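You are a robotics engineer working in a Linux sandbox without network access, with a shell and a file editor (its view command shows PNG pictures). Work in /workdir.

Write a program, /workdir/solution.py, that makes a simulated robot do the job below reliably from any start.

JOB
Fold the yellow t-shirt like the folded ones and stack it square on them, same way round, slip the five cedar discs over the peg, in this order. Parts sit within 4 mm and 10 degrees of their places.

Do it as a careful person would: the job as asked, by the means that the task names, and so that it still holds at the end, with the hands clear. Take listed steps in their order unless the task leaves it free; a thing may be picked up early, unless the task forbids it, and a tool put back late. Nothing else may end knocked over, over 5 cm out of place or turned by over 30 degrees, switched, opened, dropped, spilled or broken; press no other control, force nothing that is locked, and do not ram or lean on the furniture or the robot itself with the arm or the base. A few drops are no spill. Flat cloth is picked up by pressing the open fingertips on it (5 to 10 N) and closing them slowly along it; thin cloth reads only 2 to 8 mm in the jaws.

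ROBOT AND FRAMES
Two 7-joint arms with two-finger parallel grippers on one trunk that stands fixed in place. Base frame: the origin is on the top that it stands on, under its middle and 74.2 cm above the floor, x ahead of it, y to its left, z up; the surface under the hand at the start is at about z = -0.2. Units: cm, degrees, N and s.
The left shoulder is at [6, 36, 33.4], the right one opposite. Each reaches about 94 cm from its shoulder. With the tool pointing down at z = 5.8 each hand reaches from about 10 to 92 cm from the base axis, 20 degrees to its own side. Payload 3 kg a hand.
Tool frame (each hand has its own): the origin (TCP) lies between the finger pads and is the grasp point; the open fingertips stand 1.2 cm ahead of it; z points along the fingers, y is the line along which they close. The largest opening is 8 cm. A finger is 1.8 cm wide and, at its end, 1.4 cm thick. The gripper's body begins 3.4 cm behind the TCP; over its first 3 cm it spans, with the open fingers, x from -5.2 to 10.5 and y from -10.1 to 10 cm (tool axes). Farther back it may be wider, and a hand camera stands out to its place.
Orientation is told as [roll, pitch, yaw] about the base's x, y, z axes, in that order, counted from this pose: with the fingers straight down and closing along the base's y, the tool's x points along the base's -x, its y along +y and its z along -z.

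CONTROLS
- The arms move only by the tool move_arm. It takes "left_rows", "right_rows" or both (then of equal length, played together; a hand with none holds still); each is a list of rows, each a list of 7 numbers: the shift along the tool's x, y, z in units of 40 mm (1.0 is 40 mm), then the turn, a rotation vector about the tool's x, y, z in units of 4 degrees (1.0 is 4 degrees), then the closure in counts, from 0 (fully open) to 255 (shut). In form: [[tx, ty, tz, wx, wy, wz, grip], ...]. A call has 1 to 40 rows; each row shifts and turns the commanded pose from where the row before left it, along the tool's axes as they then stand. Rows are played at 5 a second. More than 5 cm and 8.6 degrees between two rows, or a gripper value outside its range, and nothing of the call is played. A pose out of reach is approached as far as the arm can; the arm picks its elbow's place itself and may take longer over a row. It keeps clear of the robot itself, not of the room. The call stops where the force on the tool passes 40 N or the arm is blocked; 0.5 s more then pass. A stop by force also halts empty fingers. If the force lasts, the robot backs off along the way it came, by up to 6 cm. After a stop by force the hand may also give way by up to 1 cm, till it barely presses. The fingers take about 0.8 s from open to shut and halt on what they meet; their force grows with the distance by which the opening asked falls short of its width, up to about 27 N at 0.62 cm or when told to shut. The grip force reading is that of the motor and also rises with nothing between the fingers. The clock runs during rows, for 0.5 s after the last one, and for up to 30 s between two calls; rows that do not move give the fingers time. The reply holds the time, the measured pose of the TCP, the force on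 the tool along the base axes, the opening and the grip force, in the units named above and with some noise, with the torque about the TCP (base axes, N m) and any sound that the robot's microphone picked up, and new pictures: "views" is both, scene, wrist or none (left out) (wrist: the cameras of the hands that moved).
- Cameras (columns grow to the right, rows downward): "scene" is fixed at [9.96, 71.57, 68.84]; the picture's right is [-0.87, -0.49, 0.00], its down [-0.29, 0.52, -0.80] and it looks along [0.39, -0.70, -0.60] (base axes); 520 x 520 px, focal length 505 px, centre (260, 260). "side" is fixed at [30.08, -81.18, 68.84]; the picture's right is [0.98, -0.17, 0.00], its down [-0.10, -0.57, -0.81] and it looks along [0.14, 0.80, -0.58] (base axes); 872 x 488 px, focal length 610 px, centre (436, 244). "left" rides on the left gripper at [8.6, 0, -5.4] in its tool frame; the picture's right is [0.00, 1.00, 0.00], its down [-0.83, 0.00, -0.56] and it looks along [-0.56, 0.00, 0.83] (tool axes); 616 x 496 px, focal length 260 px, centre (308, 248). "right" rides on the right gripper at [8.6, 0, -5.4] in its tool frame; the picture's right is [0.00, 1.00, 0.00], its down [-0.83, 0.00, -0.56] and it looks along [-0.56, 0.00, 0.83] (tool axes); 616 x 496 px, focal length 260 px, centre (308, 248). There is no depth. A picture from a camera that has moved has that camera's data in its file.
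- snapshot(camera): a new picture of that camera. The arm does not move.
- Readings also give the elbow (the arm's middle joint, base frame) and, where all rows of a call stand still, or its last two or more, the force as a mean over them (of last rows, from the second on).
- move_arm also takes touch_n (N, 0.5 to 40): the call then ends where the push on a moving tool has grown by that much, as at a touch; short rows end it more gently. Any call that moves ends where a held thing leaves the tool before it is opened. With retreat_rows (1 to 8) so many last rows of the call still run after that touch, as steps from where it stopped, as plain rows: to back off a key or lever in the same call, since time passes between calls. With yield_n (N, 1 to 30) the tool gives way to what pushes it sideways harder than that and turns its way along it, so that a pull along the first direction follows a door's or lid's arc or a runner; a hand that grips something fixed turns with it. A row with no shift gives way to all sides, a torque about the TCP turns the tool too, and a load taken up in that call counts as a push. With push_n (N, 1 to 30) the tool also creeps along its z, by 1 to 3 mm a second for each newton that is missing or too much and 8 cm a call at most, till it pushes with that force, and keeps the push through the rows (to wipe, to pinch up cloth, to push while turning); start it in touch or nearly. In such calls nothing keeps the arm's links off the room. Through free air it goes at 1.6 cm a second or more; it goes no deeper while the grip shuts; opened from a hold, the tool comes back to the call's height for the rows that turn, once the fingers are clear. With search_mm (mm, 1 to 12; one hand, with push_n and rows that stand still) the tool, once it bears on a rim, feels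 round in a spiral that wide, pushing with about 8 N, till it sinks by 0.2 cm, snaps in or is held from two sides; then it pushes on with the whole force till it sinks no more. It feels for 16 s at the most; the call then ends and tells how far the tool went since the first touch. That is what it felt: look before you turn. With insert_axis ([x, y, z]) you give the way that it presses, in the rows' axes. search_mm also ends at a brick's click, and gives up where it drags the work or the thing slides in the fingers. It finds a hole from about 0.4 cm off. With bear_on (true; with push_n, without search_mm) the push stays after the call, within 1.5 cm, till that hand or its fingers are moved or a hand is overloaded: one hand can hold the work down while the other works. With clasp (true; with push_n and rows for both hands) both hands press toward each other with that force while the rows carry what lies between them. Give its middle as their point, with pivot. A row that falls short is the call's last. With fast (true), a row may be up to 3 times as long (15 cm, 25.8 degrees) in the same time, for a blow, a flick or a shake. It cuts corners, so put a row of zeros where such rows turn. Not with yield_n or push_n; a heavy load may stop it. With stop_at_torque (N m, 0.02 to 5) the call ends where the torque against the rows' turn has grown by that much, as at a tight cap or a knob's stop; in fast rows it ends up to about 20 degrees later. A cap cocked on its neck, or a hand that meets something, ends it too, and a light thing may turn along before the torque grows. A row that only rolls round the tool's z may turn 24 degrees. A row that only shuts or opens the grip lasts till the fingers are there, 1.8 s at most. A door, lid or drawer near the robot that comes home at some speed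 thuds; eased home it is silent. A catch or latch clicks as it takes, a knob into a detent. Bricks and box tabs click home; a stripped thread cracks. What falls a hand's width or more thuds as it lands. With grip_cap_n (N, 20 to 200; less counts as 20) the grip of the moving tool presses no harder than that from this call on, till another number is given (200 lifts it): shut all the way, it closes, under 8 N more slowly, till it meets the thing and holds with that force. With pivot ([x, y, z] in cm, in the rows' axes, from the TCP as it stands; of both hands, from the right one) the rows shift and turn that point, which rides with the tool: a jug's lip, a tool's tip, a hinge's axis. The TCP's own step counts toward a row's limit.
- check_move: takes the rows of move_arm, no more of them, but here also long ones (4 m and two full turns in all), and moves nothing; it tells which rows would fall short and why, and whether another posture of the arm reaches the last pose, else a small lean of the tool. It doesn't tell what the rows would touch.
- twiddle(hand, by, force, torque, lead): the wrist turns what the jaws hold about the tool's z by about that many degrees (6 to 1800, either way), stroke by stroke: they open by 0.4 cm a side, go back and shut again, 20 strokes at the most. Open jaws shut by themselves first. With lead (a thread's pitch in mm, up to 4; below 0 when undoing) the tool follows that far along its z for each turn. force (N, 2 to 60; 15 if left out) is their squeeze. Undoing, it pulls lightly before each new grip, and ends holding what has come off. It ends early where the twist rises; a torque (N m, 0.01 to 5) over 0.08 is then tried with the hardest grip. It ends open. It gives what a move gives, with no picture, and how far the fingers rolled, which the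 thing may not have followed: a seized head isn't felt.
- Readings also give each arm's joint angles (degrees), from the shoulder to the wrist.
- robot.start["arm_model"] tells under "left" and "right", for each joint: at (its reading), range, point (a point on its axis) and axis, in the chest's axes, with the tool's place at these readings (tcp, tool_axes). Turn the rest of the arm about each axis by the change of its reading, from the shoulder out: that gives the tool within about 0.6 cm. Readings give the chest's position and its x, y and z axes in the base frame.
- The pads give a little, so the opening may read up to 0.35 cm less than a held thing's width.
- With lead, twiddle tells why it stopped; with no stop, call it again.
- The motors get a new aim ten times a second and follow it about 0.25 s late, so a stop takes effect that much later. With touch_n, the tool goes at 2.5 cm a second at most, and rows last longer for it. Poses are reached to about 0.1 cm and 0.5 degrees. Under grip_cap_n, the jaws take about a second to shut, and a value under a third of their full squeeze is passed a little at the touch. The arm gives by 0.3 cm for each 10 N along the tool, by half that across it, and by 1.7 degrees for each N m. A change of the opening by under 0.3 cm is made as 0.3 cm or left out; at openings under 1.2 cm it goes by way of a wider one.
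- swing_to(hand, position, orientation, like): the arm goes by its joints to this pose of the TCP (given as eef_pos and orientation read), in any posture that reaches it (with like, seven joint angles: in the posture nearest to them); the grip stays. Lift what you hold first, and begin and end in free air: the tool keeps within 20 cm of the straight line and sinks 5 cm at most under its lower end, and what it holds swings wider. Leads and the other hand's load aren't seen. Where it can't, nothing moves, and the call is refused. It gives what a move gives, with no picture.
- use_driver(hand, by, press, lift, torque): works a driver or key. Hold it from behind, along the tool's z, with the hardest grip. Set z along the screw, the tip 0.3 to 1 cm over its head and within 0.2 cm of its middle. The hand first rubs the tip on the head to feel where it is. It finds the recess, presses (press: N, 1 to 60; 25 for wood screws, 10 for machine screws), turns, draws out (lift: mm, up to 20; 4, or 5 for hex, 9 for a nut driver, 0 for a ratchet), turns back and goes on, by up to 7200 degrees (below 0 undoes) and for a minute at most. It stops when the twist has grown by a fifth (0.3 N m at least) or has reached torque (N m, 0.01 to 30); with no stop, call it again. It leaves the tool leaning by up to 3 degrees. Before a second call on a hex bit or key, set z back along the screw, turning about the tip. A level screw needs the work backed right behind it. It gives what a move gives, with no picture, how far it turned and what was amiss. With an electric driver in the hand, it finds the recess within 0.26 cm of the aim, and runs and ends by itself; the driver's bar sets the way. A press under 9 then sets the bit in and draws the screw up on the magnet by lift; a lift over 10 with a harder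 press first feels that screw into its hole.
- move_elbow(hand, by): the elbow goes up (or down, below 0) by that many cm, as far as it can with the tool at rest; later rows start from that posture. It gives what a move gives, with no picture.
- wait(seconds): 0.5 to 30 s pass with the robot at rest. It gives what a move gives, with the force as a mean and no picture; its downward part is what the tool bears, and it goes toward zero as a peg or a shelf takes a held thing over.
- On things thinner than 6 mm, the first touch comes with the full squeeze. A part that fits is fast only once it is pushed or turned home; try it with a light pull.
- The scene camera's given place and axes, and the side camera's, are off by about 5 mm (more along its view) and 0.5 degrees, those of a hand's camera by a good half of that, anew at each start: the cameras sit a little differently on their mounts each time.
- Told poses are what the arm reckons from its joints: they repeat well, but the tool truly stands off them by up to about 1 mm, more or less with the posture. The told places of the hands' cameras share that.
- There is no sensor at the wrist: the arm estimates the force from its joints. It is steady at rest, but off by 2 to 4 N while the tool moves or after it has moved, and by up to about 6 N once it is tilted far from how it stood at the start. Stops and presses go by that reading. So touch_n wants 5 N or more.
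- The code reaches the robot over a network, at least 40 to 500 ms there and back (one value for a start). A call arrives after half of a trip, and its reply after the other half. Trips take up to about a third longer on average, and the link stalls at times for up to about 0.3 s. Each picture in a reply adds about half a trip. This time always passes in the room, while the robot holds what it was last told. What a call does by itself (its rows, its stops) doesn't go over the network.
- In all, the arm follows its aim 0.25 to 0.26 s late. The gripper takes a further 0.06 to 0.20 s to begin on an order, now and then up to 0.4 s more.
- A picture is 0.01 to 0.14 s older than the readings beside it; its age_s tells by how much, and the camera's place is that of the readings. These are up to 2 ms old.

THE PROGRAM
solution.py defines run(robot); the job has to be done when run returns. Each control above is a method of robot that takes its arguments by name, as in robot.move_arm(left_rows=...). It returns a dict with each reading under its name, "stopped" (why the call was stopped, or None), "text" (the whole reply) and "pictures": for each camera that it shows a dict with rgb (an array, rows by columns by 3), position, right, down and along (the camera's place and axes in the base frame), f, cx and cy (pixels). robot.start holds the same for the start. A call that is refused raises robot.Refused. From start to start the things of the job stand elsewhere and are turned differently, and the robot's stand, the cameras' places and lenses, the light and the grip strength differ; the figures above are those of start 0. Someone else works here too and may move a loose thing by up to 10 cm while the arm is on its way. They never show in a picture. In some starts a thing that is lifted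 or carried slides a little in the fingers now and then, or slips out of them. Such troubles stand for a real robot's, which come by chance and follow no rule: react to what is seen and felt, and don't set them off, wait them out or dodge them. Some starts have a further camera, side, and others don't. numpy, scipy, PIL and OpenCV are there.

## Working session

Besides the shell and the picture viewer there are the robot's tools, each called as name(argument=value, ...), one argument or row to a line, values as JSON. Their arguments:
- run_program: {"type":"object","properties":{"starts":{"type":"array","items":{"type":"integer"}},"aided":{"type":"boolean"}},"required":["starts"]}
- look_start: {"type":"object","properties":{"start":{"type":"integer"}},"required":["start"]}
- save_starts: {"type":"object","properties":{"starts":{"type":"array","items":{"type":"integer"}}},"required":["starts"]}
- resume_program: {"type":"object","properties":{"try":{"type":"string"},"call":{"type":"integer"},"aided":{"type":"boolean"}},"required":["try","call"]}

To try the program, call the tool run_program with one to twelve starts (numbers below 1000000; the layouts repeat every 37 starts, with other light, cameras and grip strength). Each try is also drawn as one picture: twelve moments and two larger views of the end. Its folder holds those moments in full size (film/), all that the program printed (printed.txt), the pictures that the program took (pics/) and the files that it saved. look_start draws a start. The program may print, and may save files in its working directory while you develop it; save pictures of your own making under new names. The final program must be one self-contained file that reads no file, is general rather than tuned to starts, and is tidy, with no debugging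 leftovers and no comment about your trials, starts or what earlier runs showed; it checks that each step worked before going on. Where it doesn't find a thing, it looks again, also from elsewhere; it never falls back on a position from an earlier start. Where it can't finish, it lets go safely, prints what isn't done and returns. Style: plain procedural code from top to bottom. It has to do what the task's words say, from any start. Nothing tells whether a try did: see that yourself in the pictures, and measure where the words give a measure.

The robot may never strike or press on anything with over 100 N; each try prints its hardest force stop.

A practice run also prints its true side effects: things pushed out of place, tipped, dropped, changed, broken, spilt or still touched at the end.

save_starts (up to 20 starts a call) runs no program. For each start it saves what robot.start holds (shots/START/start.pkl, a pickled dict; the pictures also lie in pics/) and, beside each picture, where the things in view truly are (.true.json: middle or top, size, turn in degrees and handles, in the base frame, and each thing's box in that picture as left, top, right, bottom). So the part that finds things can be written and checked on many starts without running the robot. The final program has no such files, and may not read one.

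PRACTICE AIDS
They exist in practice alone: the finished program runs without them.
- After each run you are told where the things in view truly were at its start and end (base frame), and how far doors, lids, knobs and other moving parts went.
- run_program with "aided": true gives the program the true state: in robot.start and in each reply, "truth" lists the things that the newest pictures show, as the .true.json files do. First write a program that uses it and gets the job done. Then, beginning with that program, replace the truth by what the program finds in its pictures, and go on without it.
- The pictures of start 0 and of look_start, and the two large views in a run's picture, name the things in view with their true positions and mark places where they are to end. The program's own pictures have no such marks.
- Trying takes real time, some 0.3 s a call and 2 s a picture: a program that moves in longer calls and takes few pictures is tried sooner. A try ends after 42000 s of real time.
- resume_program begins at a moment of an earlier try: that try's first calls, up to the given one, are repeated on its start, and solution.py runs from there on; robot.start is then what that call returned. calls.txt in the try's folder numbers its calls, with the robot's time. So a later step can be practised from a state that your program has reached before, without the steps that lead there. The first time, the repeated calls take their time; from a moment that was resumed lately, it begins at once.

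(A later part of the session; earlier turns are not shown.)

```bash
cd /workdir && grep -n "FINAL" runs/052_start509/log.txt | tail -1; awk '/FINAL/{f=1} f' runs/052_start509/log.txt | cut -c1-200 | head -80; cat runs/052_start509/printed.txt | cut -c1-300 | tail -30
```

```text
50:[425.5 3402] FINAL fault 1.7 at [-1.1, 0.4] 0.0 size [22.0, 19.8] fill 0.88 None None
[425.5 3402] FINAL widths [16.0, 17.2, 18.8, 19.5, 19.8]
[425.5 3402] FINAL fault 1.7 at [-1.1, 0.4] 0.0 size [22.0, 19.8] fill 0.88 None None
[434.6 3412]    find_peg [25.6, 0.96, 9.37]
[437.4 3416]    find_peg [25.48, 0.79, 9.37]
[443.0 3421]    find_peg [26.67, 1.3, 9.37]
[444.2 3423]    find_peg [26.7, 1.32, 9.37]
[444.2 3423] locate_peg True [26.09, 1.05, 9.37] {'centre': None, 'yaw': None, 'foot_top_z': None}
[444.2 3426]    swung r [7, 0, -7, 0, -1, 0, 1]  
[448.8 3427]    find_peg [26.18, 1.15, 9.37]
[448.8 3428]    discs [[14.9, -8.9], [16.9, -1.3], [18.7, 10.6], [13.7, -15.5], [20.2, 4.0]] err []
[448.8 3428] plan_grasp ('right', [14.8, -9.0, 1.4, 36.0, 9.7, 7.1], 2.0)  
[451.9 3431]    discs [[13.7, -15.6], [17.0, -1.3], [15.0, -9.0], [20.2, 4.0]] err []
[462.0 3441]    touch True z 2.17 [14.93, -8.98] [-0.3, -0.4, -0.4] 5.58
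[462.8 3443]    lower 1.06 5.6 [14.9, -9.0, 2.0, 36.0, 9.9, 7.1]  
[473.3 3463]    touch True z 1.45 [38.91, -27.01] [-1.0, 1.8, 1.4] 3.47
[476.3 3466]    fetch_disc True [7.96, 5.58]
[481.2 3471]    discs [[38.8, -27.0]] err []
[491.5 3479]    touch False z 1.43 [38.67, -26.97] [-0.2, 1.4, 0.6] 6.49
[491.5 3479]    lower 0.23 6.5 [38.7, -27.0, 1.2, 105.4, -0.0, -0.0]  
[497.4 3486]    grip_centred True [7.96, 3.54]
[504.3 3503]    touch False z 9.77 [26.19, 1.08] [1.7, -1.8, 0.8] 3.54
[505.2 3504]    touch False z 9.75 [26.02, 1.04] [2.5, -1.4, 1.0] 3.54
[508.8 3511]    touch False z 6.86 [26.06, 1.04] [1.0, 0.9, 2.0] 3.54
[511.2 3514]    slip_over_peg True [7.96, 5.54]
[516.1 3519]    find_peg [26.16, 1.17, 9.37]
[516.1 3519]    discs [[18.7, 10.5], [13.7, -15.6], [16.9, -1.3], [20.2, 4.0], [26.1, 1.1]] err []
[516.1 3520] plan_grasp ('right', [16.8, -1.4, 1.4, 36.0, 0.0, 0.0], 3.6)  
[519.5 3523]    discs [[17.0, -1.4], [20.2, 4.0], [18.8, 10.6]] err []
[529.5 3533]    touch True z 2.01 [17.0, -1.45] [0.8, -0.8, 3.2] 5.54
[530.3 3535]    lower 0.89 5.6 [17.0, -1.4, 1.9, 35.5, -0.0, -0.0]  
[540.7 3554]    touch True z 1.26 [39.04, -26.96] [0.8, 0.2, 0.9] 3.57
[543.9 3559]    fetch_disc True [7.96, 5.58]
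[550.1 3565]    discs [[39.0, -26.9]] err []
[559.5 3573]    touch False z 1.32 [38.94, -26.94] [-0.3, -1.1, 1.6] 6.46
[559.5 3573]    lower 0.12 6.5 [38.9, -26.9, 1.1, 105.3, 0.2, -0.0]  
[565.4 3580]    grip_centred True [7.96, 3.54]
[572.1 3593]    touch False z 9.77 [26.12, 1.13] [-0.7, -0.7, 1.2] 3.54
[572.9 3594]    touch False z 9.78 [26.11, 1.13] [-0.9, -0.8, 1.3] 3.54
[576.6 3600]    touch False z 7.02 [26.11, 1.11] [0.6, 0.1, 1.1] 3.54
[579.1 3603]    slip_over_peg True [7.96, 5.64]
[584.0 3608]    find_peg [26.16, 1.27, 9.37]
[584.0 3608]    discs [[13.7, -15.5], [18.7, 10.6], [26.1, 1.1], [20.2, 4.0]] err []
[584.0 3608] plan_grasp ('right', [13.6, -15.6, 1.4, 72.0, 7.4, 22.8], 1.6)  
[587.3 3611]    discs [[20.3, 4.1], [13.7, -15.5], [6.2, -27.1]] err []
[597.9 3626]    touch False z 1.71 [13.59, -15.64] [0.9, 1.4, -0.8] 5.47
[597.9 3626]    lower 0.51 5.6 [13.6, -15.6, 1.5, 71.9, 7.3, 23.4]  
[606.3 3761]    touch True z 2.74 [39.02, -26.92] [0.3, -0.5, 1.3] 5.41
[609.5 3815]    fetch_disc True [7.96, 5.61]
[614.3 3820]    discs [[36.9, -31.5], [42.8, -14.5]] err []
[614.3 3820]    discs [[37.2, -31.1], [22.9, 14.6], [23.9, 6.7], [22.8, 12.9]] err []
[614.3 3820]    grip_centred False [7.96, 7.99]
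[618.0 3824]    discs [[42.9, -17.9], [37.1, -31.3]] err []
[620.2 3827]    find_peg [26.16, 1.25, 9.37]
[620.2 3827]    discs [[26.1, 1.2]] err []
[620.2 3827] plan_grasp ('right', [37.1, -31.3, 1.4, 0.0, 0.0, 0.0], 2.9)  
[623.6 3831]    discs [[36.9, -31.5], [45.6, -16.0]] err []
[632.8 3853]    touch True z 2.68 [36.94, -31.46] [0.0, 0.4, 2.0] 5.61
[633.7 3870]    lower 1.57 5.6 [36.9, -31.6, 2.5, -0.1, -0.1, 0.0]  
[637.5 3923]    fetch_disc False [7.96, 5.58]
[642.0 3928]    discs [[35.9, -30.4], [39.8, -31.2]] err []
[644.2 3931]    find_peg [26.14, 1.23, 9.37]
[644.2 3931]    discs [[26.2, 1.2]] err []
[644.2 3931] plan_grasp ('right', [39.8, -31.2, 1.4, 0.0, 0.0, 0.0], 5.3)  
[647.4 3935]    discs [[39.7, -31.3], [35.7, -30.6]] err []
[656.4 3967]    touch True z 2.99 [39.76, -31.19] [0.8, 0.2, 2.4] 5.58
[657.2 3982]    lower 1.79 5.6 [39.6, -31.2, 2.8, 0.2, 0.2, 0.1]  
[658.4 3996]    remark: ['stopped in row 2 (right hand): the force on the tool passed its limit at 40 N (the readings are from after the stop)'] [7.96, 2.69] [[-97, -39, -2, 151, -2, 68, 2], [9, 15, 0
[662.5 4001]    fetch_disc False [7.96, 5.64]
[665.3 4004]    discs [[39.7, -32.7], [35.9, -30.5]] err []
[667.6 4007]    find_peg [26.19, 1.27, 9.37]
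[667.6 4007]    discs [[26.2, 1.2]] err []
[667.6 4008] plan_grasp ('right', [39.7, -32.7, 1.4, 0.0, 0.0, 0.0], 5.0)  
[670.8 4011]    discs [[39.3, -32.9], [35.7, -30.7]] err []
[680.4 4036]    touch True z 2.50 [39.43, -32.88] [0.2, -3.2, 3.0] 5.61
[681.2 4042]    lower 1.41 5.6 [39.4, -32.9, 2.4, -0.1, 0.1, -0.1]  
[689.4 4093]    touch True z 3.92 [39.13, -27.02] [-0.3, -2.4, 7.9] 3.54
[693.1 4155]    fetch_disc True [7.96, 5.61]
[698.5 4165]    discs [[38.5, -29.4], [35.5, -31.1]] err []
[707.9 4175]    touch True z 2.86 [38.47, -29.33] [1.0, -1.0, 1.0] 6.49
[708.7 4176]    lower 1.70 6.5 [38.5, -29.4, 2.7, 105.0, -0.2, 0.1]  
Not done: not all five discs are on the peg.
```

```bash
cd /workdir && ls runs/052_start509/pics | tail -50 | head -30; grep -n "" runs/052_start509/calls.txt | awk -F: '{print}' | grep -E " (58[0-9]|59[0-9]|60[0-9])\.[0-9]" | cut -c1-260; echo; awk '/FINAL fault 1.8/{f=1} f' runs/052_start505/log.txt | cut -c1-220 | head -60
```

```text
355_right.json
355_right.png
357_right.json
357_right.png
361_right.json
361_right.png
378_right.json
378_right.png
388_right.json
388_right.png
390_right.json
390_right.png
393_right.json
393_right.png
402_right.json
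402_right.png
404_right.json
404_right.png
407_right.json
407_right.png
417_right.json
417_right.png
419_right.json
419_right.png
422_right.json
422_right.png
431_right.json
431_right.png
433_right.json
433_right.png
212:212 580.0 s move_arm
213:213 582.8 s swing_to
214:214 584.0 s move_arm
215:215 584.2 s snapshot
216:216 584.6 s check_move
217:217 585.4 s move_arm
218:218 587.3 s swing_to
219:219 587.4 s snapshot
220:220 587.7 s check_move
221:221 594.1 s move_arm
222:222 597.9 s move_arm
223:223 599.3 s move_arm
224:224 601.1 s move_arm
225:225 603.2 s swing_to
226:226 604.8 s move_arm
227:227 606.3 s move_arm
228:228 607.1 s move_arm
229:229 608.5 s move_arm
230:230 609.5 s move_arm

[1740.6 9198] FINAL fault 1.8 at [0.5, -0.2] -1.0 size [23.1, 18.2] fill 0.87 None None
[1746.4 9206]    swung r [-7, 0, 7, 0, 0, 0, 0]  
[1750.2 9207]    find_peg [33.49, -4.35, 9.23]
[1755.0 9211]    find_peg [34.29, -4.17, 9.23]
[1756.1 9213]    find_peg [34.31, -4.18, 9.23]
[1761.7 9218]    find_peg [33.7, -4.28, 9.23]
[1762.7 9219]    find_peg [33.67, -4.28, 9.23]
[1762.7 9219] locate_peg True [33.99, -4.23, 9.23] {'centre': None, 'yaw': None, 'foot_top_z': None}
[1764.7 9221]    find_peg [33.72, -4.2, 9.23]
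[1764.7 9221]    discs [[24.6, -0.7], [19.1, -5.0], [24.4, -16.2], [20.5, -13.0], [27.4, 9.2]] err []
[1764.7 9222] plan_grasp ('right', [24.7, -16.2, 1.2, 180.0, 12.0, -0.0], 1.6) 1 right hand would fall short: row 1, 2 (row 1: the arm would meet the robot's body; short by 5.3 cm and 48.0 degrees; another posture of the
[1771.2 9228]    discs [[25.1, -16.7], [20.9, -13.3], [24.9, -1.5]] err []
[1782.0 9237]    touch False z 1.69 [25.17, -16.72] [-0.9, -1.3, 1.6] 5.6
[1782.0 9237]    lower 0.49 5.6 [25.2, -16.7, 1.3, 180.2, 12.3, 0.1]  
[1791.4 9252]    touch True z 1.68 [40.06, -32.03] [-1.5, -0.3, 1.6] 3.54
[1794.3 9256]    fetch_disc True [7.97, 5.63]
[1799.3 9261]    discs [[39.3, -32.2]] err []
[1809.1 9270]    touch False z 1.34 [39.23, -32.22] [-0.4, -0.7, 0.8] 6.5
[1809.1 9270]    lower 0.14 6.5 [39.2, -32.2, 1.0, 96.8, -0.0, -0.0]  
[1814.9 9277]    grip_centred True [7.97, 3.48]
[1821.5 9295]    touch False z 9.70 [34.01, -4.25] [-1.6, -1.4, 1.1] 3.48
[1822.3 9296]    touch False z 9.70 [33.99, -4.24] [-1.0, -1.3, 1.0] 3.48
[1825.9 9302]    touch False z 6.93 [34.04, -4.24] [-0.8, -0.9, 0.8] 3.48
[1828.1 9304]    slip_over_peg True [7.97, 5.57]
[1829.0 9307]    swung r [24, 0, -24, 0, -1, 0, 0]  
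[1832.9 9309]    find_peg [33.75, -4.1, 9.23]
[1832.9 9309]    discs [[24.6, -0.6], [20.5, -13.0], [27.4, 9.3], [19.2, -4.9], [33.8, -4.1]] err []
[1832.9 9309] plan_grasp ('right', [20.8, -13.0, 1.2, 72.0, 3.7, 11.4], 2.5)  
[1836.3 9312]    discs [[19.2, -5.7], [20.6, -13.5], [24.5, -1.2]] err []
[1846.2 9319]    touch False z 1.51 [20.6, -13.42] [-0.4, -0.3, 1.3] 5.57
[1846.2 9319]    lower 0.31 5.6 [20.6, -13.4, 1.1, 72.0, 4.1, 11.3]  
[1854.2 9361]    touch True z 3.25 [39.98, -31.99] [-1.1, -1.1, 4.3] 5.45
[1857.8 9387]    fetch_disc True [7.97, 5.63]
[1861.6 9391]    discs [[38.6, -31.5], [43.3, -14.7]] err []
[1869.6 9420]    touch True z 4.04 [38.64, -31.41] [-0.5, -0.7, 3.9] 6.5
[1870.5 9431]    lower 2.91 6.5 [38.6, -31.5, 3.7, 96.8, -0.4, -0.2]  
[1872.3 9448]    grip_centred False [7.97, 6.5]
[1877.7 9454]    discs [[42.1, -18.3], [19.9, -5.6], [28.1, 7.5], [34.7, -33.1], [34.0, -4.3]] err []
[1877.7 9456]    swung r [-16, 0, 16, 0, 0, 0, 0]  
[1880.3 9457]    find_peg [33.74, -4.11, 9.23]
[1880.3 9457]    discs [[27.9, 8.1], [19.7, -4.9], [33.8, -4.2], [34.5, -32.9]] err []
[1880.3 9457] plan_grasp ('right', [34.7, -33.1, 1.2, 6.0, 11.9, 1.3], 4.0)  
[1884.2 9460]    discs [[34.7, -33.3], [43.7, -17.4]] err []
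[1893.2 9474]    touch True z 2.68 [34.76, -33.31] [-1.1, -1.7, 2.5] 5.6
[1894.0 9479]    lower 1.59 5.6 [34.7, -33.3, 2.4, 5.8, 11.8, 1.1]  
[1900.3 9501]    remark: ['stopped in row 5 (right hand): the force on the tool passed its limit at 50 N (the readings are from after the stop)'] [7.97, 3.48] [[-97, -39, -2, 151, -2, 68, 2], [4, 14, 2, 156, -1, 22, 1]]
[1900.3 9501]    GO FAILED {'right': ([40.0, -32.0, 2.8, 5.8, 11.8, 1.1], [40.3, -31.9, 3.5, 5.8, 11.8, 1.1], 5.3, [21.6, -34.5, 62.1])}
[1902.5 9508]    touch True z 2.86 [40.36, -31.93] [-0.1, -0.8, 0.9] 3.48
[1905.5 9512]    fetch_disc True [7.97, 5.57]
[1910.5 9517]    discs [[40.7, -31.7], [33.1, -19.9], [28.3, 7.0]] err []
[1919.8 9525]    touch True z 2.32 [40.64, -31.75] [-0.8, -1.2, 1.7] 6.47
[1920.6 9527]    lower 1.23 6.5 [40.6, -31.7, 2.1, 96.7, -0.1, 0.2]  
[1922.4 9528]    grip_centred False [7.97, 6.47]
[1928.1 9533]    discs [[32.9, -19.5], [40.4, -32.0], [19.9, -5.7], [28.1, 7.4], [34.0, -4.4]] err []
[1928.1 9534]    swung r [-13, 0, 13, 0, 0, 0, 0]  
[1930.1 9535]    find_peg [33.75, -4.11, 9.23]
[1930.1 9535]    discs [[27.9, 8.1], [19.7, -4.9], [32.6, -18.7], [33.7, -4.1]] err []
[1935.0 9540]    discs [[40.6, -31.8], [33.1, -19.9], [28.3, 7.1]] err []
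[1944.1 9549]    touch True z 2.32 [40.63, -31.75] [-1.0, -1.4, 2.5] 6.47
[1945.0 9553]    lower 1.22 6.5 [40.6, -31.8, 2.0, 96.5, -0.2, -0.2]  
```

View /workdir/runs/052_start509/film.png

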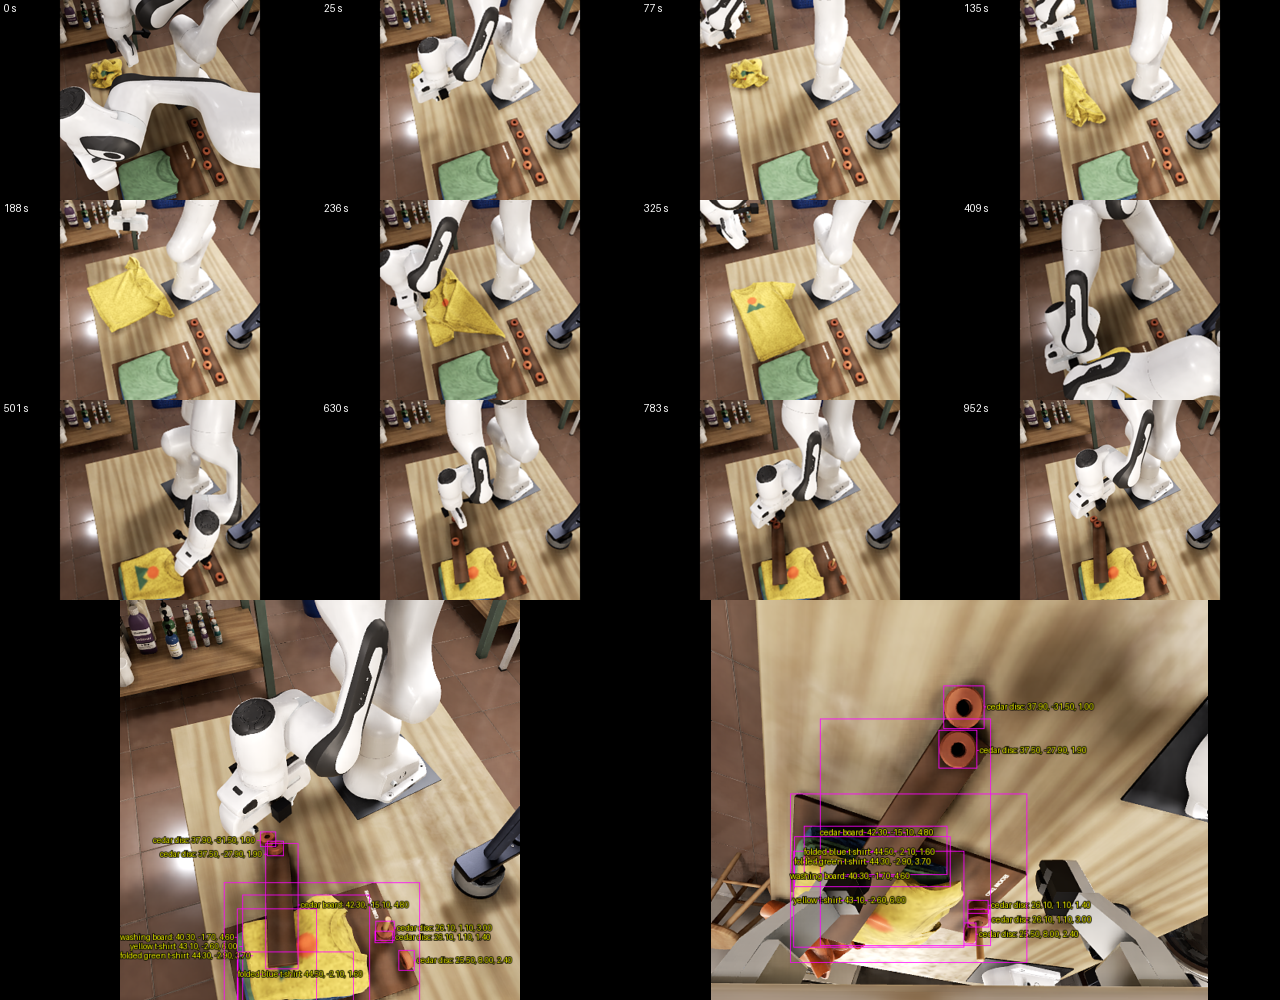

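```bash
cd /workdir && grep -n -B6 -A3 "limit at 279" runs/052_start505/log.txt | cut -c1-240; echo; grep -h "limit at" runs/052_start*/log.txt | sed 's/.*limit at \([0-9]*\) N.*/\1/' | sort -n | uniq -c | tr '\n' ';'; echo; grep -E "blocked|leant" runs/052_start*/log.txt | cut -c1-200; grep -E "leant|side effect" -i runs/052_start*/printed.txt | cut -c1-200
```

```text
164-[1217.7 7240]    fit 0.41 face 0
165-[1217.7 7250]  MOVE diagonal+1R cost 11 (59>93) run -28 Ltip0.9@14 [-1, 15, 15, 14, 0, 0, -3, -1, -2, 16, 15, 15, 0, 0, 1, 0]
166-[1217.7 7329]    swung r [11, 0, -11, 0, -1, 0, 1]  
167-[1243.2 7391]    closed [0.23, 0.46]
168-[1243.2 7391]    pinch True [('left', 0.23, 33.3, 1.6, 6.6), ('right', 0.46, 32.4, 1.5, 7.2)]
169-[1249.8 7449]    stretched to 52.0 of 52.1 [[2.0, -0.8, 1.2], [-1.7, 3.0, -0.4]]
170:[1252.7 7475]    remark: ['stopped in row 10 (left hand): the force on the tool passed its limit at 279 N (the readings are from after the stop)'] [0.23, 0.43] [[93, 38, -21, 128, 1, -1, -14], [-67, 22, 10, 144, 43, 28, -194]]
171-[1252.7 7475]    GO FAILED {'left': ([27.0, -18.5, 2.4, -90.7, -16.7, 13.3], [27.4, -18.5, 3.0, -90.7, -16.5, 13.3], 1.9, [7.8, 10.4, 53.6]), 'right': ([30.5, -69.7, 2.4, 95.1, -15.6, -16.1], [30.8, -69.6, 2.9, 95.5, -15.7, -16.8], 7.1,
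172-[1255.7 7500]    give_up_hold None
173-[1267.5 7510] look o27 area 549 whole None

      5 40;      1 50;      1 53;      1 279;
runs/052_start505/log.txt:[274.4 2016]    remark: ['the right upper arm leant on something, up to 4 N'] [0.41, 0.23] []
runs/052_start505/log.txt:[1329.8 7727]    remark: ['left hand short: row 1 (row 1: the arm would meet the other arm; short by 2.3 cm and 0.0 degrees)', 'stopped in row 1 (left hand): the arm was bloc
runs/052_start505/log.txt:[1329.8 7728]    swung l [97, 55, 10, -29, -40, -27, 44] stopped (left hand): the arm was blocked (arm near the other arm); the commanded pose is now the measured one ['stopp
runs/052_start505/log.txt:[1331.5 7729]    swung l [97, 55, 10, -29, -39, -27, 43] stopped (left hand): the arm was blocked (arm near the other arm); the commanded pose is now the measured one ['stopp
```

```bash
cd /workdir && cat src/1_base.py
```

```text
"""Fold the yellow t-shirt, stack it on the folded ones, then slip the five cedar discs over the peg.

Units are cm, degrees and N, in the base frame. A hand's pose is [x, y, z, yaw, lean_x, lean_y]:
the lean tells which way, and by how many degrees, the wrist stands off from straight above the fingers.
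"""
import itertools

import cv2
import numpy as np
from scipy import ndimage, optimize
from scipy.spatial.transform import Rotation

# The robot.
HANDS = ("left", "right")
OTHER = {"left": "right", "right": "left"}
SHOULDER = {"left": np.array([6.0, 36.0, 33.4]), "right": np.array([6.0, -36.0, 33.4])}
MID_YAW = {"left": -45.0, "right": 45.0}
DOWN = np.diag([-1.0, 1.0, -1.0])
CAMERA = np.array([8.6, 0.0, -5.4])
TIP = 1.2
HULL = np.array([(10.3, 2.3, -4.4), (10.3, -2.3, -4.4), (6, 0, -3.4), (3, 10, -3.4), (3, -10, -3.4), (-3, 10, -3.4),
                 (-3, -10, -3.4), (0, 5, -3.4), (0, -5, -3.4), (-5.2, 0, -3.4)])
# Its fixed parts as upright cylinders: x, y, radius, foot, top.
POSTS = [(-1, 0, 2.5, 0, 120), (0, 0, 4.5, 0, 12), (5, 36, 10, 0, 60), (5, -36, 10, 0, 60),
         (6, 36, 13, 27, 40), (6, -36, 13, 27, 40)]
POLE_LEAN = 0.08
# An arm's joints: link length, offset and twist (Denavit-Hartenberg), angle at the reading 0, and the readings' range.
JOINTS = np.array([(0, 0, 0, 0, -164, 164), (0, 0, -90, 0, -99, 99), (0, 31.6, 90, 0, -164, 164), (8.25, 0, 90, 0, 40, 174),
                   (-8.25, 38.4, -90, 0, -164, 164), (0, 0, 90, 180, -33, 179), (8.8, 20.7, 90, 180, -209, 119)])
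# An elbow that is bent more than this makes the hand press unsteadily.
STEADY_ELBOW = 163
SENSE = {"left": np.array([-1, 1, -1, -1, -1, -1, -1]), "right": np.array([1, 1, 1, -1, 1, -1, 1])}
# The right arm's shape as balls: link, x, y, z, radius. The first eight are its foot and upper arm. The left is its mirror image.
BALLS = np.array([(0, 0, 0, -28, 10), (0, 0, 0, -20, 7), (0, 0, 0, -12, 6.5), (0, 0, -7, 0, 6.4), (1, 0, 0, 7, 6.7), (1, 0, 0, 0, 6),
                  (1, 0, -10, 2, 6), (1, 0, -17, 0, 5.7), (2, 0, 0, -8, 6), (2, 8.25, 5.5, 0, 5.5), (3, 0, 0, 5.5, 5.5),
                  (3, -8.25, 8, 0, 5.8), (4, 0, 0, -23, 5.6), (4, 0, 5, -17, 4.3), (4, 0, 8.5, -10, 3.9), (4, 0, 8, 0, 5.2),
                  (4, 0, 0, 0, 5), (5, 8.8, 3.5, 0, 4.6), (5, 8.8, -2, 0, 4.6), (6, 0, 0, -12.7, 4.6), (6, 0, 7.3, -6.2, 4.3),
                  (6, 0, -7.3, -6.2, 4.3), (6, 0, -6.5, -11.5, 3.3), (6, 0, 0, -7, 3.6), (6, 8.4, 0, -6, 3.7), (6, 0, 0, -1, 2.8)])

# The flat shirt: u runs across from its middle line, v from the hem to the collar.
HALF_SHIRT = np.array([[0, 0], [15.9, 0], [15.9, 25], [18.5, 22.5], [24.7, 29], [13.3, 37], [6.2, 40.3],
                       [5.3, 41.6], [3.5, 39.9], [0, 39.5]])
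SHIRT = np.vstack([HALF_SHIRT, HALF_SHIRT[::-1] * [-1, 1]])
SHIRT_LENGTH, DOT = HALF_SHIRT[:, 1].max(), np.array([0.0, 30.0])
HEM, SLEEVE, SEAM = HALF_SHIRT[[1, 4, 5]]
# The two-handed holds that open a shirt out, from the last one back to the first.
STEPS = ("crease", "edge", "diagonal", "sleeves")
PINCH_Z, LAY_Z, CLEAR_Z = 1.8, 2.8, 17.0
# The wider a pinch, the more layers it takes: a corner, both the front and the back, or those and the flaps under them.
CORNER_PINCH, CREASE_PINCH, WIDE_PINCH = 3.3, 4.5, 7.0
LEAST_GAP = {CORNER_PINCH: 0.08, CREASE_PINCH: 0.27, WIDE_PINCH: 0.54}
# The strip is made this much narrower than the pile, as its shoulders spread when it hangs doubled.
SPREAD = 1.8
# The knit is taut between two hands once it is drawn out by this much.
STRETCH = 1.7
PILE_TOP, NEAT = 4.8, 2.5
# A style tells for each hand: how far the elbow is swung; the wrist's outward lean at the pinch, at the top of the lay and
# at its end; its forward lean at the top and at the end; its twist at the pinch, and how that changes on the way up.
# The rows are: usual, least, most, and the scale of the cost.
STYLE = np.tile([(0, 15, 15, 15, 0, 0, 0, 0), (-90, -22, -40, -22, -40, -32, -85, -60),
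                 (90, 20, 45, 20, 40, 12, 85, 60), (50, 20, 30, 20, 30, 10, 40, 30)], 2)
# A lay on the table ends with this much more forward lean, and the one on the pile has this much more outward lean.
BOW, TUCK = 17, 8
MOVE_COST = 40

# The cedar discs.
DISCS, DISC_RADIUS, DISC_HEIGHT = 5, 1.8, 1.6
BOARD_TOP, PEG_TOP = 0.8, 9.6

# Maps of the table are indexed [x, y], with PX cells a centimetre.
PX = 5
MAP_CORNER = np.array([-15.0, -110.0])
CELLS = MAP_CORNER + np.indices((115 * PX, 185 * PX)).transpose(1, 2, 0) / PX

# The robot, its last readings, and what has been found out about the table.
world = {}


# ---------------------------------------------------------------- geometry

def unit(angle):
    return np.stack([np.cos(np.radians(angle)), np.sin(np.radians(angle))], -1)


def heading(v):
    return np.degrees(np.arctan2(v[..., 1], v[..., 0]))


def length(v):
    return np.linalg.norm(v, axis=-1)


def wrap(angle):
    return (angle + 180) % 360 - 180


def frame_at(origin, angle):
    """A plane frame is three rows: its origin and its two axes."""
    return np.array([origin, unit(angle), unit(angle + 90)])


def out_of(frame, points):
    points = np.asarray(points, float)
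    return (frame[..., :1, :] if points.ndim > 1 else frame[..., 0, :]) + points @ frame[..., 1:, :]


def into(frame, points):
    return (points - frame[0]) @ frame[1:].T


def grid_of(xs, ys):
    return np.stack(np.meshgrid(xs, ys, indexing="ij"), -1)


def resample(polygon, step):
    closed = np.vstack([polygon, polygon[:1]])
    walked = np.r_[0, np.cumsum(length(np.diff(closed, axis=0)))]
    return np.stack([np.interp(np.arange(0, walked[-1], step), walked, c) for c in closed.T], 1)


def sample(grid, points):
    cells = (np.asarray(points, float)[..., :2] - MAP_CORNER) * PX
    return ndimage.map_coordinates(grid, cells.reshape(-1, 2).T, order=1, mode="nearest").reshape(cells.shape[:-1])


def depth_in(mask):
    """The distance to a region's rim: above zero inside it, below zero outside."""
    inside, outside = (cv2.distanceTransform(m.astype(np.uint8), cv2.DIST_L2, 0) for m in (mask, ~mask))
    return np.clip(np.where(mask, inside - 0.5, 0.5 - outside) / PX, -200, 200)


def region(polygon):
    corners = np.round((polygon - MAP_CORNER)[:, ::-1] * PX * 16).astype(np.int32)
    return cv2.fillPoly(np.zeros(CELLS.shape[:2], np.uint8), [corners], 1, shift=4) > 0


# ---------------------------------------------------------------- the arms

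def place(hand, xy, z, yaw, lean=(0, 0)):
    """A pose, or many, with the yaw counted within the wrist's range."""
    xy, lean = np.asarray(xy, float), np.asarray(lean, float)
    mid = heading(xy[..., :2] - SHOULDER[hand][:2]) + MID_YAW[hand]
    return np.stack(np.broadcast_arrays(xy[..., 0], xy[..., 1], z, mid + wrap(yaw - mid), lean[..., 0], lean[..., 1]), -1)


def raised(q, by):
    return q + np.array([0, 0, by, 0, 0, 0])


def backed(q, by):
    """A pose drawn back along its fingers."""
    return q - np.r_[by * tool_axes(q)[:, 2], 0, 0, 0]


def tool_axes(q):
    rows = q.reshape(-1, 6)
    lean = Rotation.from_rotvec(rows[:, [5, 4, 3]] * [-1, 1, 0], degrees=True).as_matrix()
    yaw = Rotation.from_rotvec(rows[:, [5, 4, 3]] * [0, 0, 1], degrees=True).as_matrix()
    return (lean @ yaw @ DOWN).reshape(q.shape[:-1] + (3, 3))


def reading(hand, name):
    return world["reply"][hand + "_" + name]


def measured_axes(hand):
    return Rotation.from_euler("xyz", reading(hand, "orientation"), degrees=True).as_matrix() @ DOWN


def pose(hand):
    axes, position = measured_axes(hand), reading(hand, "eef_pos")
    lean = unit(heading(-axes[:, 2])) * np.degrees(np.arccos(np.clip(-axes[2, 2], -1, 1)))
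    upright = Rotation.from_rotvec([lean[1], -lean[0], 0], degrees=True).as_matrix() @ axes
    return place(hand, position, position[2], heading(-upright[:, 0]), lean)


def is_at(hand, q):
    off = pose(hand) - q
    return length(off[:3]) < 1.2 and length(wrap(off[3:])) < 6


def is_near(hand, q):
    return length(pose(hand) - q) < 9


def rest_pose(hand):
    return place(hand, (40, 52) if hand == "left" else (30, -66), 34, -30 if hand == "left" else 30)


def clear_of_work(hand):
    """A hand's pose, lifted over all that is on the table."""
    return raised(pose(hand), max(0, world["table_z"] + CLEAR_Z - pose(hand)[2]))


def clearance(q, points, gap):
    """How far points keep from the fingers, the palm and the camera of a hand at these poses."""
    local = (points - q[..., None, :3]) @ tool_axes(q)
    local[..., 1] = abs(local[..., 1])
    boxes = np.array([[(-0.9, gap / 2, -3.4), (0.9, gap / 2 + 1.7, TIP)], [(-4, 0, -25), (4, 10.1, -3.4)],
                      [(-5.2, 0, -25), (11, 2.5, -3.4)]])
    return np.min([length(local - np.clip(local, low, high)).min(-1) for low, high in boxes], axis=0)


def hand_room(hand, q):
    """By how many cm poses keep within the wrist's turn and the hand clear of the things on the table."""
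    hull = q[..., None, :3] + HULL @ np.swapaxes(tool_axes(q), -1, -2)
    room = [(175 - abs(wrap(q[..., 3] - heading(q[..., :3] - SHOULDER[hand]) - MID_YAW[hand]))) / 4,
            2 + 3 * (hull[..., 2].min(-1) - world["table_z"] - 0.6)]
    for depth, top in world["obstacles"].values():
        room.append(2 * np.maximum(-sample(depth, hull), hull[..., 2] - world["table_z"] - top).min(-1))
    if "peg" in world:
        room.append(2 * clearance(q, world["peg"] - np.outer([0, 2.5, 5, 7.5], (0, 0, 1)), 6) - 3)
    return np.min(room, axis=0)


def leeway(hand, q):
    """By how many cm poses keep within the arm's reach and clear of the robot and the things on the table."""
    axes = tool_axes(q)
    along = axes[..., 2]
    stem = q[..., :3] - 20.7 * along
    outward = (stem - SHOULDER[hand]) * [1, 1, 0]
    offset = outward - along * np.sum(outward * along, -1, keepdims=True)
    wrist = stem - 8.8 * offset / length(offset)[..., None]
    span = length(wrist - SHOULDER[hand])
    twist = abs(wrap(q[..., 3] - heading(outward) - MID_YAW[hand]))
    room = [70.5 - span, span - 22.5, length(outward) - 21, (158 - twist) / 4, hand_room(hand, q)]
    hull = q[..., None, :3] + HULL @ np.swapaxes(axes, -1, -2)
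    for x, y, radius, foot, top in POSTS:
        parts = [(hull, 1.0), (stem[..., None, :], 5.0)] + [(wrist[..., None, :], 8.0)] * int(y != SHOULDER[hand][1])
        for points, thick in parts:
            over = abs(points[..., 2] - (foot + top) / 2) - (top - foot) / 2
            room.append(np.maximum(np.hypot(points[..., 0] - x, points[..., 1] - y) - radius, over).min(-1) - thick)
    return np.min(room, axis=0)


def links(hand, joints):
    """The origin and the three axes of each of an arm's links. The last is the tool."""
    turns = unit(joints * SENSE[hand] + JOINTS[:, 3])[..., None]
    origin, (x, y, z) = SHOULDER[hand], np.eye(3)
    frames = np.empty(joints.shape + (4, 3))
    for i, ((reach, offset), (cos, sin)) in enumerate(zip(JOINTS[:, :2], unit(JOINTS[:, 2]))):
        y, z = cos * y + sin * z, cos * z - sin * y
        origin = origin + reach * x + offset * z
        x, y = turns[..., i, 0, :] * x + turns[..., i, 1, :] * y, turns[..., i, 0, :] * y - turns[..., i, 1, :] * x
        for row, vector in enumerate((origin, x, y, z)):
            frames[..., i, row, :] = vector
    return frames


def postures(hand, joints, path):
    """An arm's joints along a path of poses. Like the robot, it turns them as little as it can at each step."""
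    goals, found = tool_axes(path), []
    for i in range(path.shape[-2]):
        for _ in range(3 if i else 10):
            frames = links(hand, joints)
            points, axes = frames[..., 0, :], frames[..., 3, :] * SENSE[hand][:, None]
            rates = np.concatenate([np.cross(axes, points[..., 6:, :] - points) / 40, axes], -1)
            miss = np.concatenate([(path[..., i, :3] - points[..., 6, :]) / 40,
                                   np.cross(frames[..., 6, 1:, :], goals[..., i, :, :], axisb=-2).sum(-2) / 2], -1)
            step = np.degrees(rates @ np.linalg.solve(np.swapaxes(rates, -1, -2) @ rates + 0.002 * np.eye(6), miss[..., None]))[..., 0]
            joints = joints + step * 40 / np.maximum(40, length(step))[..., None]
        found.append(joints)
    return np.stack(found, -2)


def upright(hand, q, swung=0.0):
    """Joints from which an arm comes to a pose with its elbow upright, or swung aside."""
    sense, azimuth = SENSE[hand][0], heading(q[..., :3] - 20 * tool_axes(q)[..., 2] - SHOULDER[hand])
    return np.stack(np.broadcast_arrays(sense * azimuth - swung, 15, swung, 110, 0, 55, sense * (azimuth - q[..., 3])), -1)


def posture_at(hand, q, swung):
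    return postures(hand, upright(hand, q, swung), q[None])[0]


def balls_of(hand, joints):
    link, local = BALLS[:, 0].astype(int), BALLS[:, 1:4].copy()
    local[np.arange(len(link)), 1 + link % 2] *= SENSE[hand][0]
    middles = out_of(links(hand, joints)[..., link, :, :], local[:, None])[..., 0, :]
    return np.concatenate([middles, 0 * middles[..., :1] + BALLS[:, 4:]], -1)


def gap_between(a, b):
    """The least gap between two sets of balls (x, y, z, radius)."""
    squares = length(a[..., :3])[..., None] ** 2 + length(b[..., None, :, :3]) ** 2 - 2 * a[..., :3] @ np.swapaxes(b[..., :3], -1, -2)
    return (np.sqrt(abs(squares)) - a[..., 3:] - b[..., None, :, 3]).min((-1, -2))


def cramped(room):
    """A fault that grows as a room falls below 3 cm, and steeply near 0."""
    return sum(slope * np.maximum(0, start - room) for start, slope in ((3, 0.5), (1.3, 2.5), (0.2, 6)))


def rehearse(paths, starts):
    """Go through the hands' paths in thought. Gives faults for joint limits, reach and collisions."""
    rooms, arms = [], []
    for hand, path in paths.items():
        joints = postures(hand, starts[hand], path)
        arms.append(balls_of(hand, joints))
        x, y, z, radius = np.moveaxis(arms[-1], -1, 0)
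        rooms += [np.minimum((joints - JOINTS[:, 4]) / 5, (JOINTS[:, 5] - joints) / (5, 4, 5, 2, 5, 5, 5)).min(-1),
                  3.2 - 2 * length(arms[-1][..., -1, :3] + tool_axes(path)[..., 2] - path[..., :3]),
                  (np.hypot(x + POLE_LEAN * z, y) - radius - np.interp(z, (6, 14, 22), (6, 4.2, 2.8))).min(-1),
                  gap_between(arms[-1][..., :8, :], arms[-1][..., 13:, :]) - 2.5,
                  np.where(path[..., 2] < world["table_z"] + PINCH_Z + 0.3, (STEADY_ELBOW - joints[..., 3]) / 6, 3),
                  hand_room(hand, path) + 0.5]
    if len(arms) == 2:
        rooms.append(gap_between(*arms) - 1.5)
    return cramped(np.concatenate(np.broadcast_arrays(*rooms), -1))


# ---------------------------------------------------------------- moving

def counts(gap):
    return float(np.clip(255 * (1 - gap / 8), 0, 255))


def play(rows, **options):
    world["reply"] = world["robot"].move_arm(**{hand + "_rows": r for hand, r in rows.items()}, **options)
    return not world["reply"]["stopped"]


def rows_through(hand, path):
    position, axes, rows = np.array(reading(hand, "eef_pos")), measured_axes(hand), []
    for q, turned in zip(path, tool_axes(path)):
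        step = np.r_[axes.T @ (q[:3] - position), Rotation.from_matrix(axes.T @ turned).as_rotvec(degrees=True)]
        rows.append([*map(float, step / 4), counts(world["gap"][hand])])
        position, axes = q[:3], turned
    return rows


def follow(paths, **options):
    """Play a row for each pose of the hands' paths. True if the hands arrived."""
    for first in range(0, max(map(len, paths.values())), 40):
        parts = {hand: path[first:first + 40] for hand, path in paths.items()}
        rows = {hand: rows_through(hand, part) for hand, part in parts.items()}
        stride = max(max(length(row[:3]) / 1.22, length(row[3:6]) / 2.1) for r in rows.values() for row in r)
        if stride > 3 or not play(rows, **options, **({"fast": True} if stride > 1 else {})):
            return False
        if not all(is_at(hand, part[-1]) for hand, part in parts.items()):
            return False
    return True


def go(*stops, speed=22.0, turn=38.0, gap=None, **options):
    """Move through stops, each a dict of a pose for every moving hand. True if the hands arrived.

    Where an arm falls short on the way, it cuts that corner."""
    ways = {hand: np.array([pose(hand)] + [stop[hand] for stop in stops]) for hand in stops[0]}
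    if gap is not None:
        world["gap"].update(dict.fromkeys(ways, gap))
    steps = np.diff(list(ways.values()), axis=1)
    seconds = np.maximum(length(steps[..., :3]) / speed, length(steps[..., 3:]) / turn).max(0)
    due = np.r_[0, np.cumsum(5 * seconds + 1e-6)]
    ticks = np.linspace(0, due[-1], int(np.ceil(due[-1])) + 1)[1:]
    paths = {hand: np.stack([np.interp(ticks, due, c) for c in way.T], 1) for hand, way in ways.items()}
    for _ in range(3):
        if follow(paths, **options):
            return True
        off = sum(length((path - pose(hand)) / (1, 1, 1, 2, 2, 2)) for hand, path in paths.items())
        if world["reply"]["stopped"] or len(off) == 1:
            break
        paths = {hand: path[min(np.argmin(off) + 2, len(off) - 1):] for hand, path in paths.items()}
    return False


def swing_straight(hand, q, joints):
    robot = world["robot"]
    try:
        world["reply"] = robot.swing_to(
            hand=hand, position=q[:3].tolist(), like=joints.tolist(),
            orientation=Rotation.from_matrix(tool_axes(q) @ DOWN).as_euler("xyz", degrees=True).tolist())
    except robot.Refused:
        return False
    return is_at(hand, q)


def swing(hand, q, swung=0.0):
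    """Lift a hand and bring it to a pose by the arm's joints, with the elbow upright or swung aside. True if it arrived.

    Where the direct way is barred, it swings to where it has more room and goes straight on from there."""
    if not is_at(hand, clear_of_work(hand)):
        go({hand: clear_of_work(hand)})
    roomy = np.array([44, 0.7 * SHOULDER[hand][1], 30])
    way = np.linspace(q, np.r_[roomy, q[3:]], 9)
    joints = postures(hand, upright(hand, q, swung), way)
    if swing_straight(hand, q, joints[0]):
        return True
    go({hand: np.r_[0.75 * pose(hand)[:3] + 0.25 * roomy, pose(hand)[3:]]})
    return any(swing_straight(hand, way[i], joints[i]) for i in (0, 2, 4, 8)) and go({hand: q}, speed=15)


def bring(stop, swung=(0, 0)):
    """Lift the hands and swing them to these poses, in the order that keeps the arms farthest apart. True if they came near.

    Where one arm bars the other's way all the same, it goes back and lets that one go first."""
    if not all(is_at(hand, clear_of_work(hand)) for hand in stop):
        go({hand: clear_of_work(hand) for hand in stop})
    swung, order = dict(zip(HANDS, swung)), list(stop)
    joints = {hand: posture_at(hand, q, swung[hand]) for hand, q in stop.items()}
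    if len(stop) == 2:
        left, right = (balls_of(hand, np.linspace(reading(hand, "joint angles"), joints[hand], 16)) for hand in HANDS)
        left_first, right_first = (min(gap_between(left[1:], right[i]).min(), gap_between(right[1:], left[-1 - i]).min()) for i in (0, -1))
        order = HANDS if left_first > right_first else HANDS[::-1]
    for hand in [hand for hand in order if not (is_at(hand, stop[hand]) or swing_straight(hand, stop[hand], joints[hand]))]:
        other = OTHER[hand]
        swing(hand, stop[hand], swung[hand])
        if other in stop and not is_near(hand, stop[hand]) and is_near(other, stop[other]) and swing(other, rest_pose(other)):
            swing(hand, stop[hand], swung[hand])
            swing(other, stop[other], swung[other])
    return all(is_near(hand, q) for hand, q in stop.items())


def touch_down(hand, q):
    """Lower a hand slowly toward a pose until it touches. True if it touched."""
    go({hand: q}, speed=1.0, touch_n=6)
    return bool(world["reply"]["stopped"])


def grip(hands, gaps, **options):
    world["gap"].update(dict.fromkeys(hands, gaps[-1]))
    return play(dict.fromkeys(hands, [[0, 0, 0, 0, 0, 0, counts(gap)] for gap in gaps]), **options)


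def let_go(hands, gap):
    """Open the fingers and draw them back."""
    grip(hands, [gap])
    return go({hand: backed(pose(hand), 7) for hand in hands})
```

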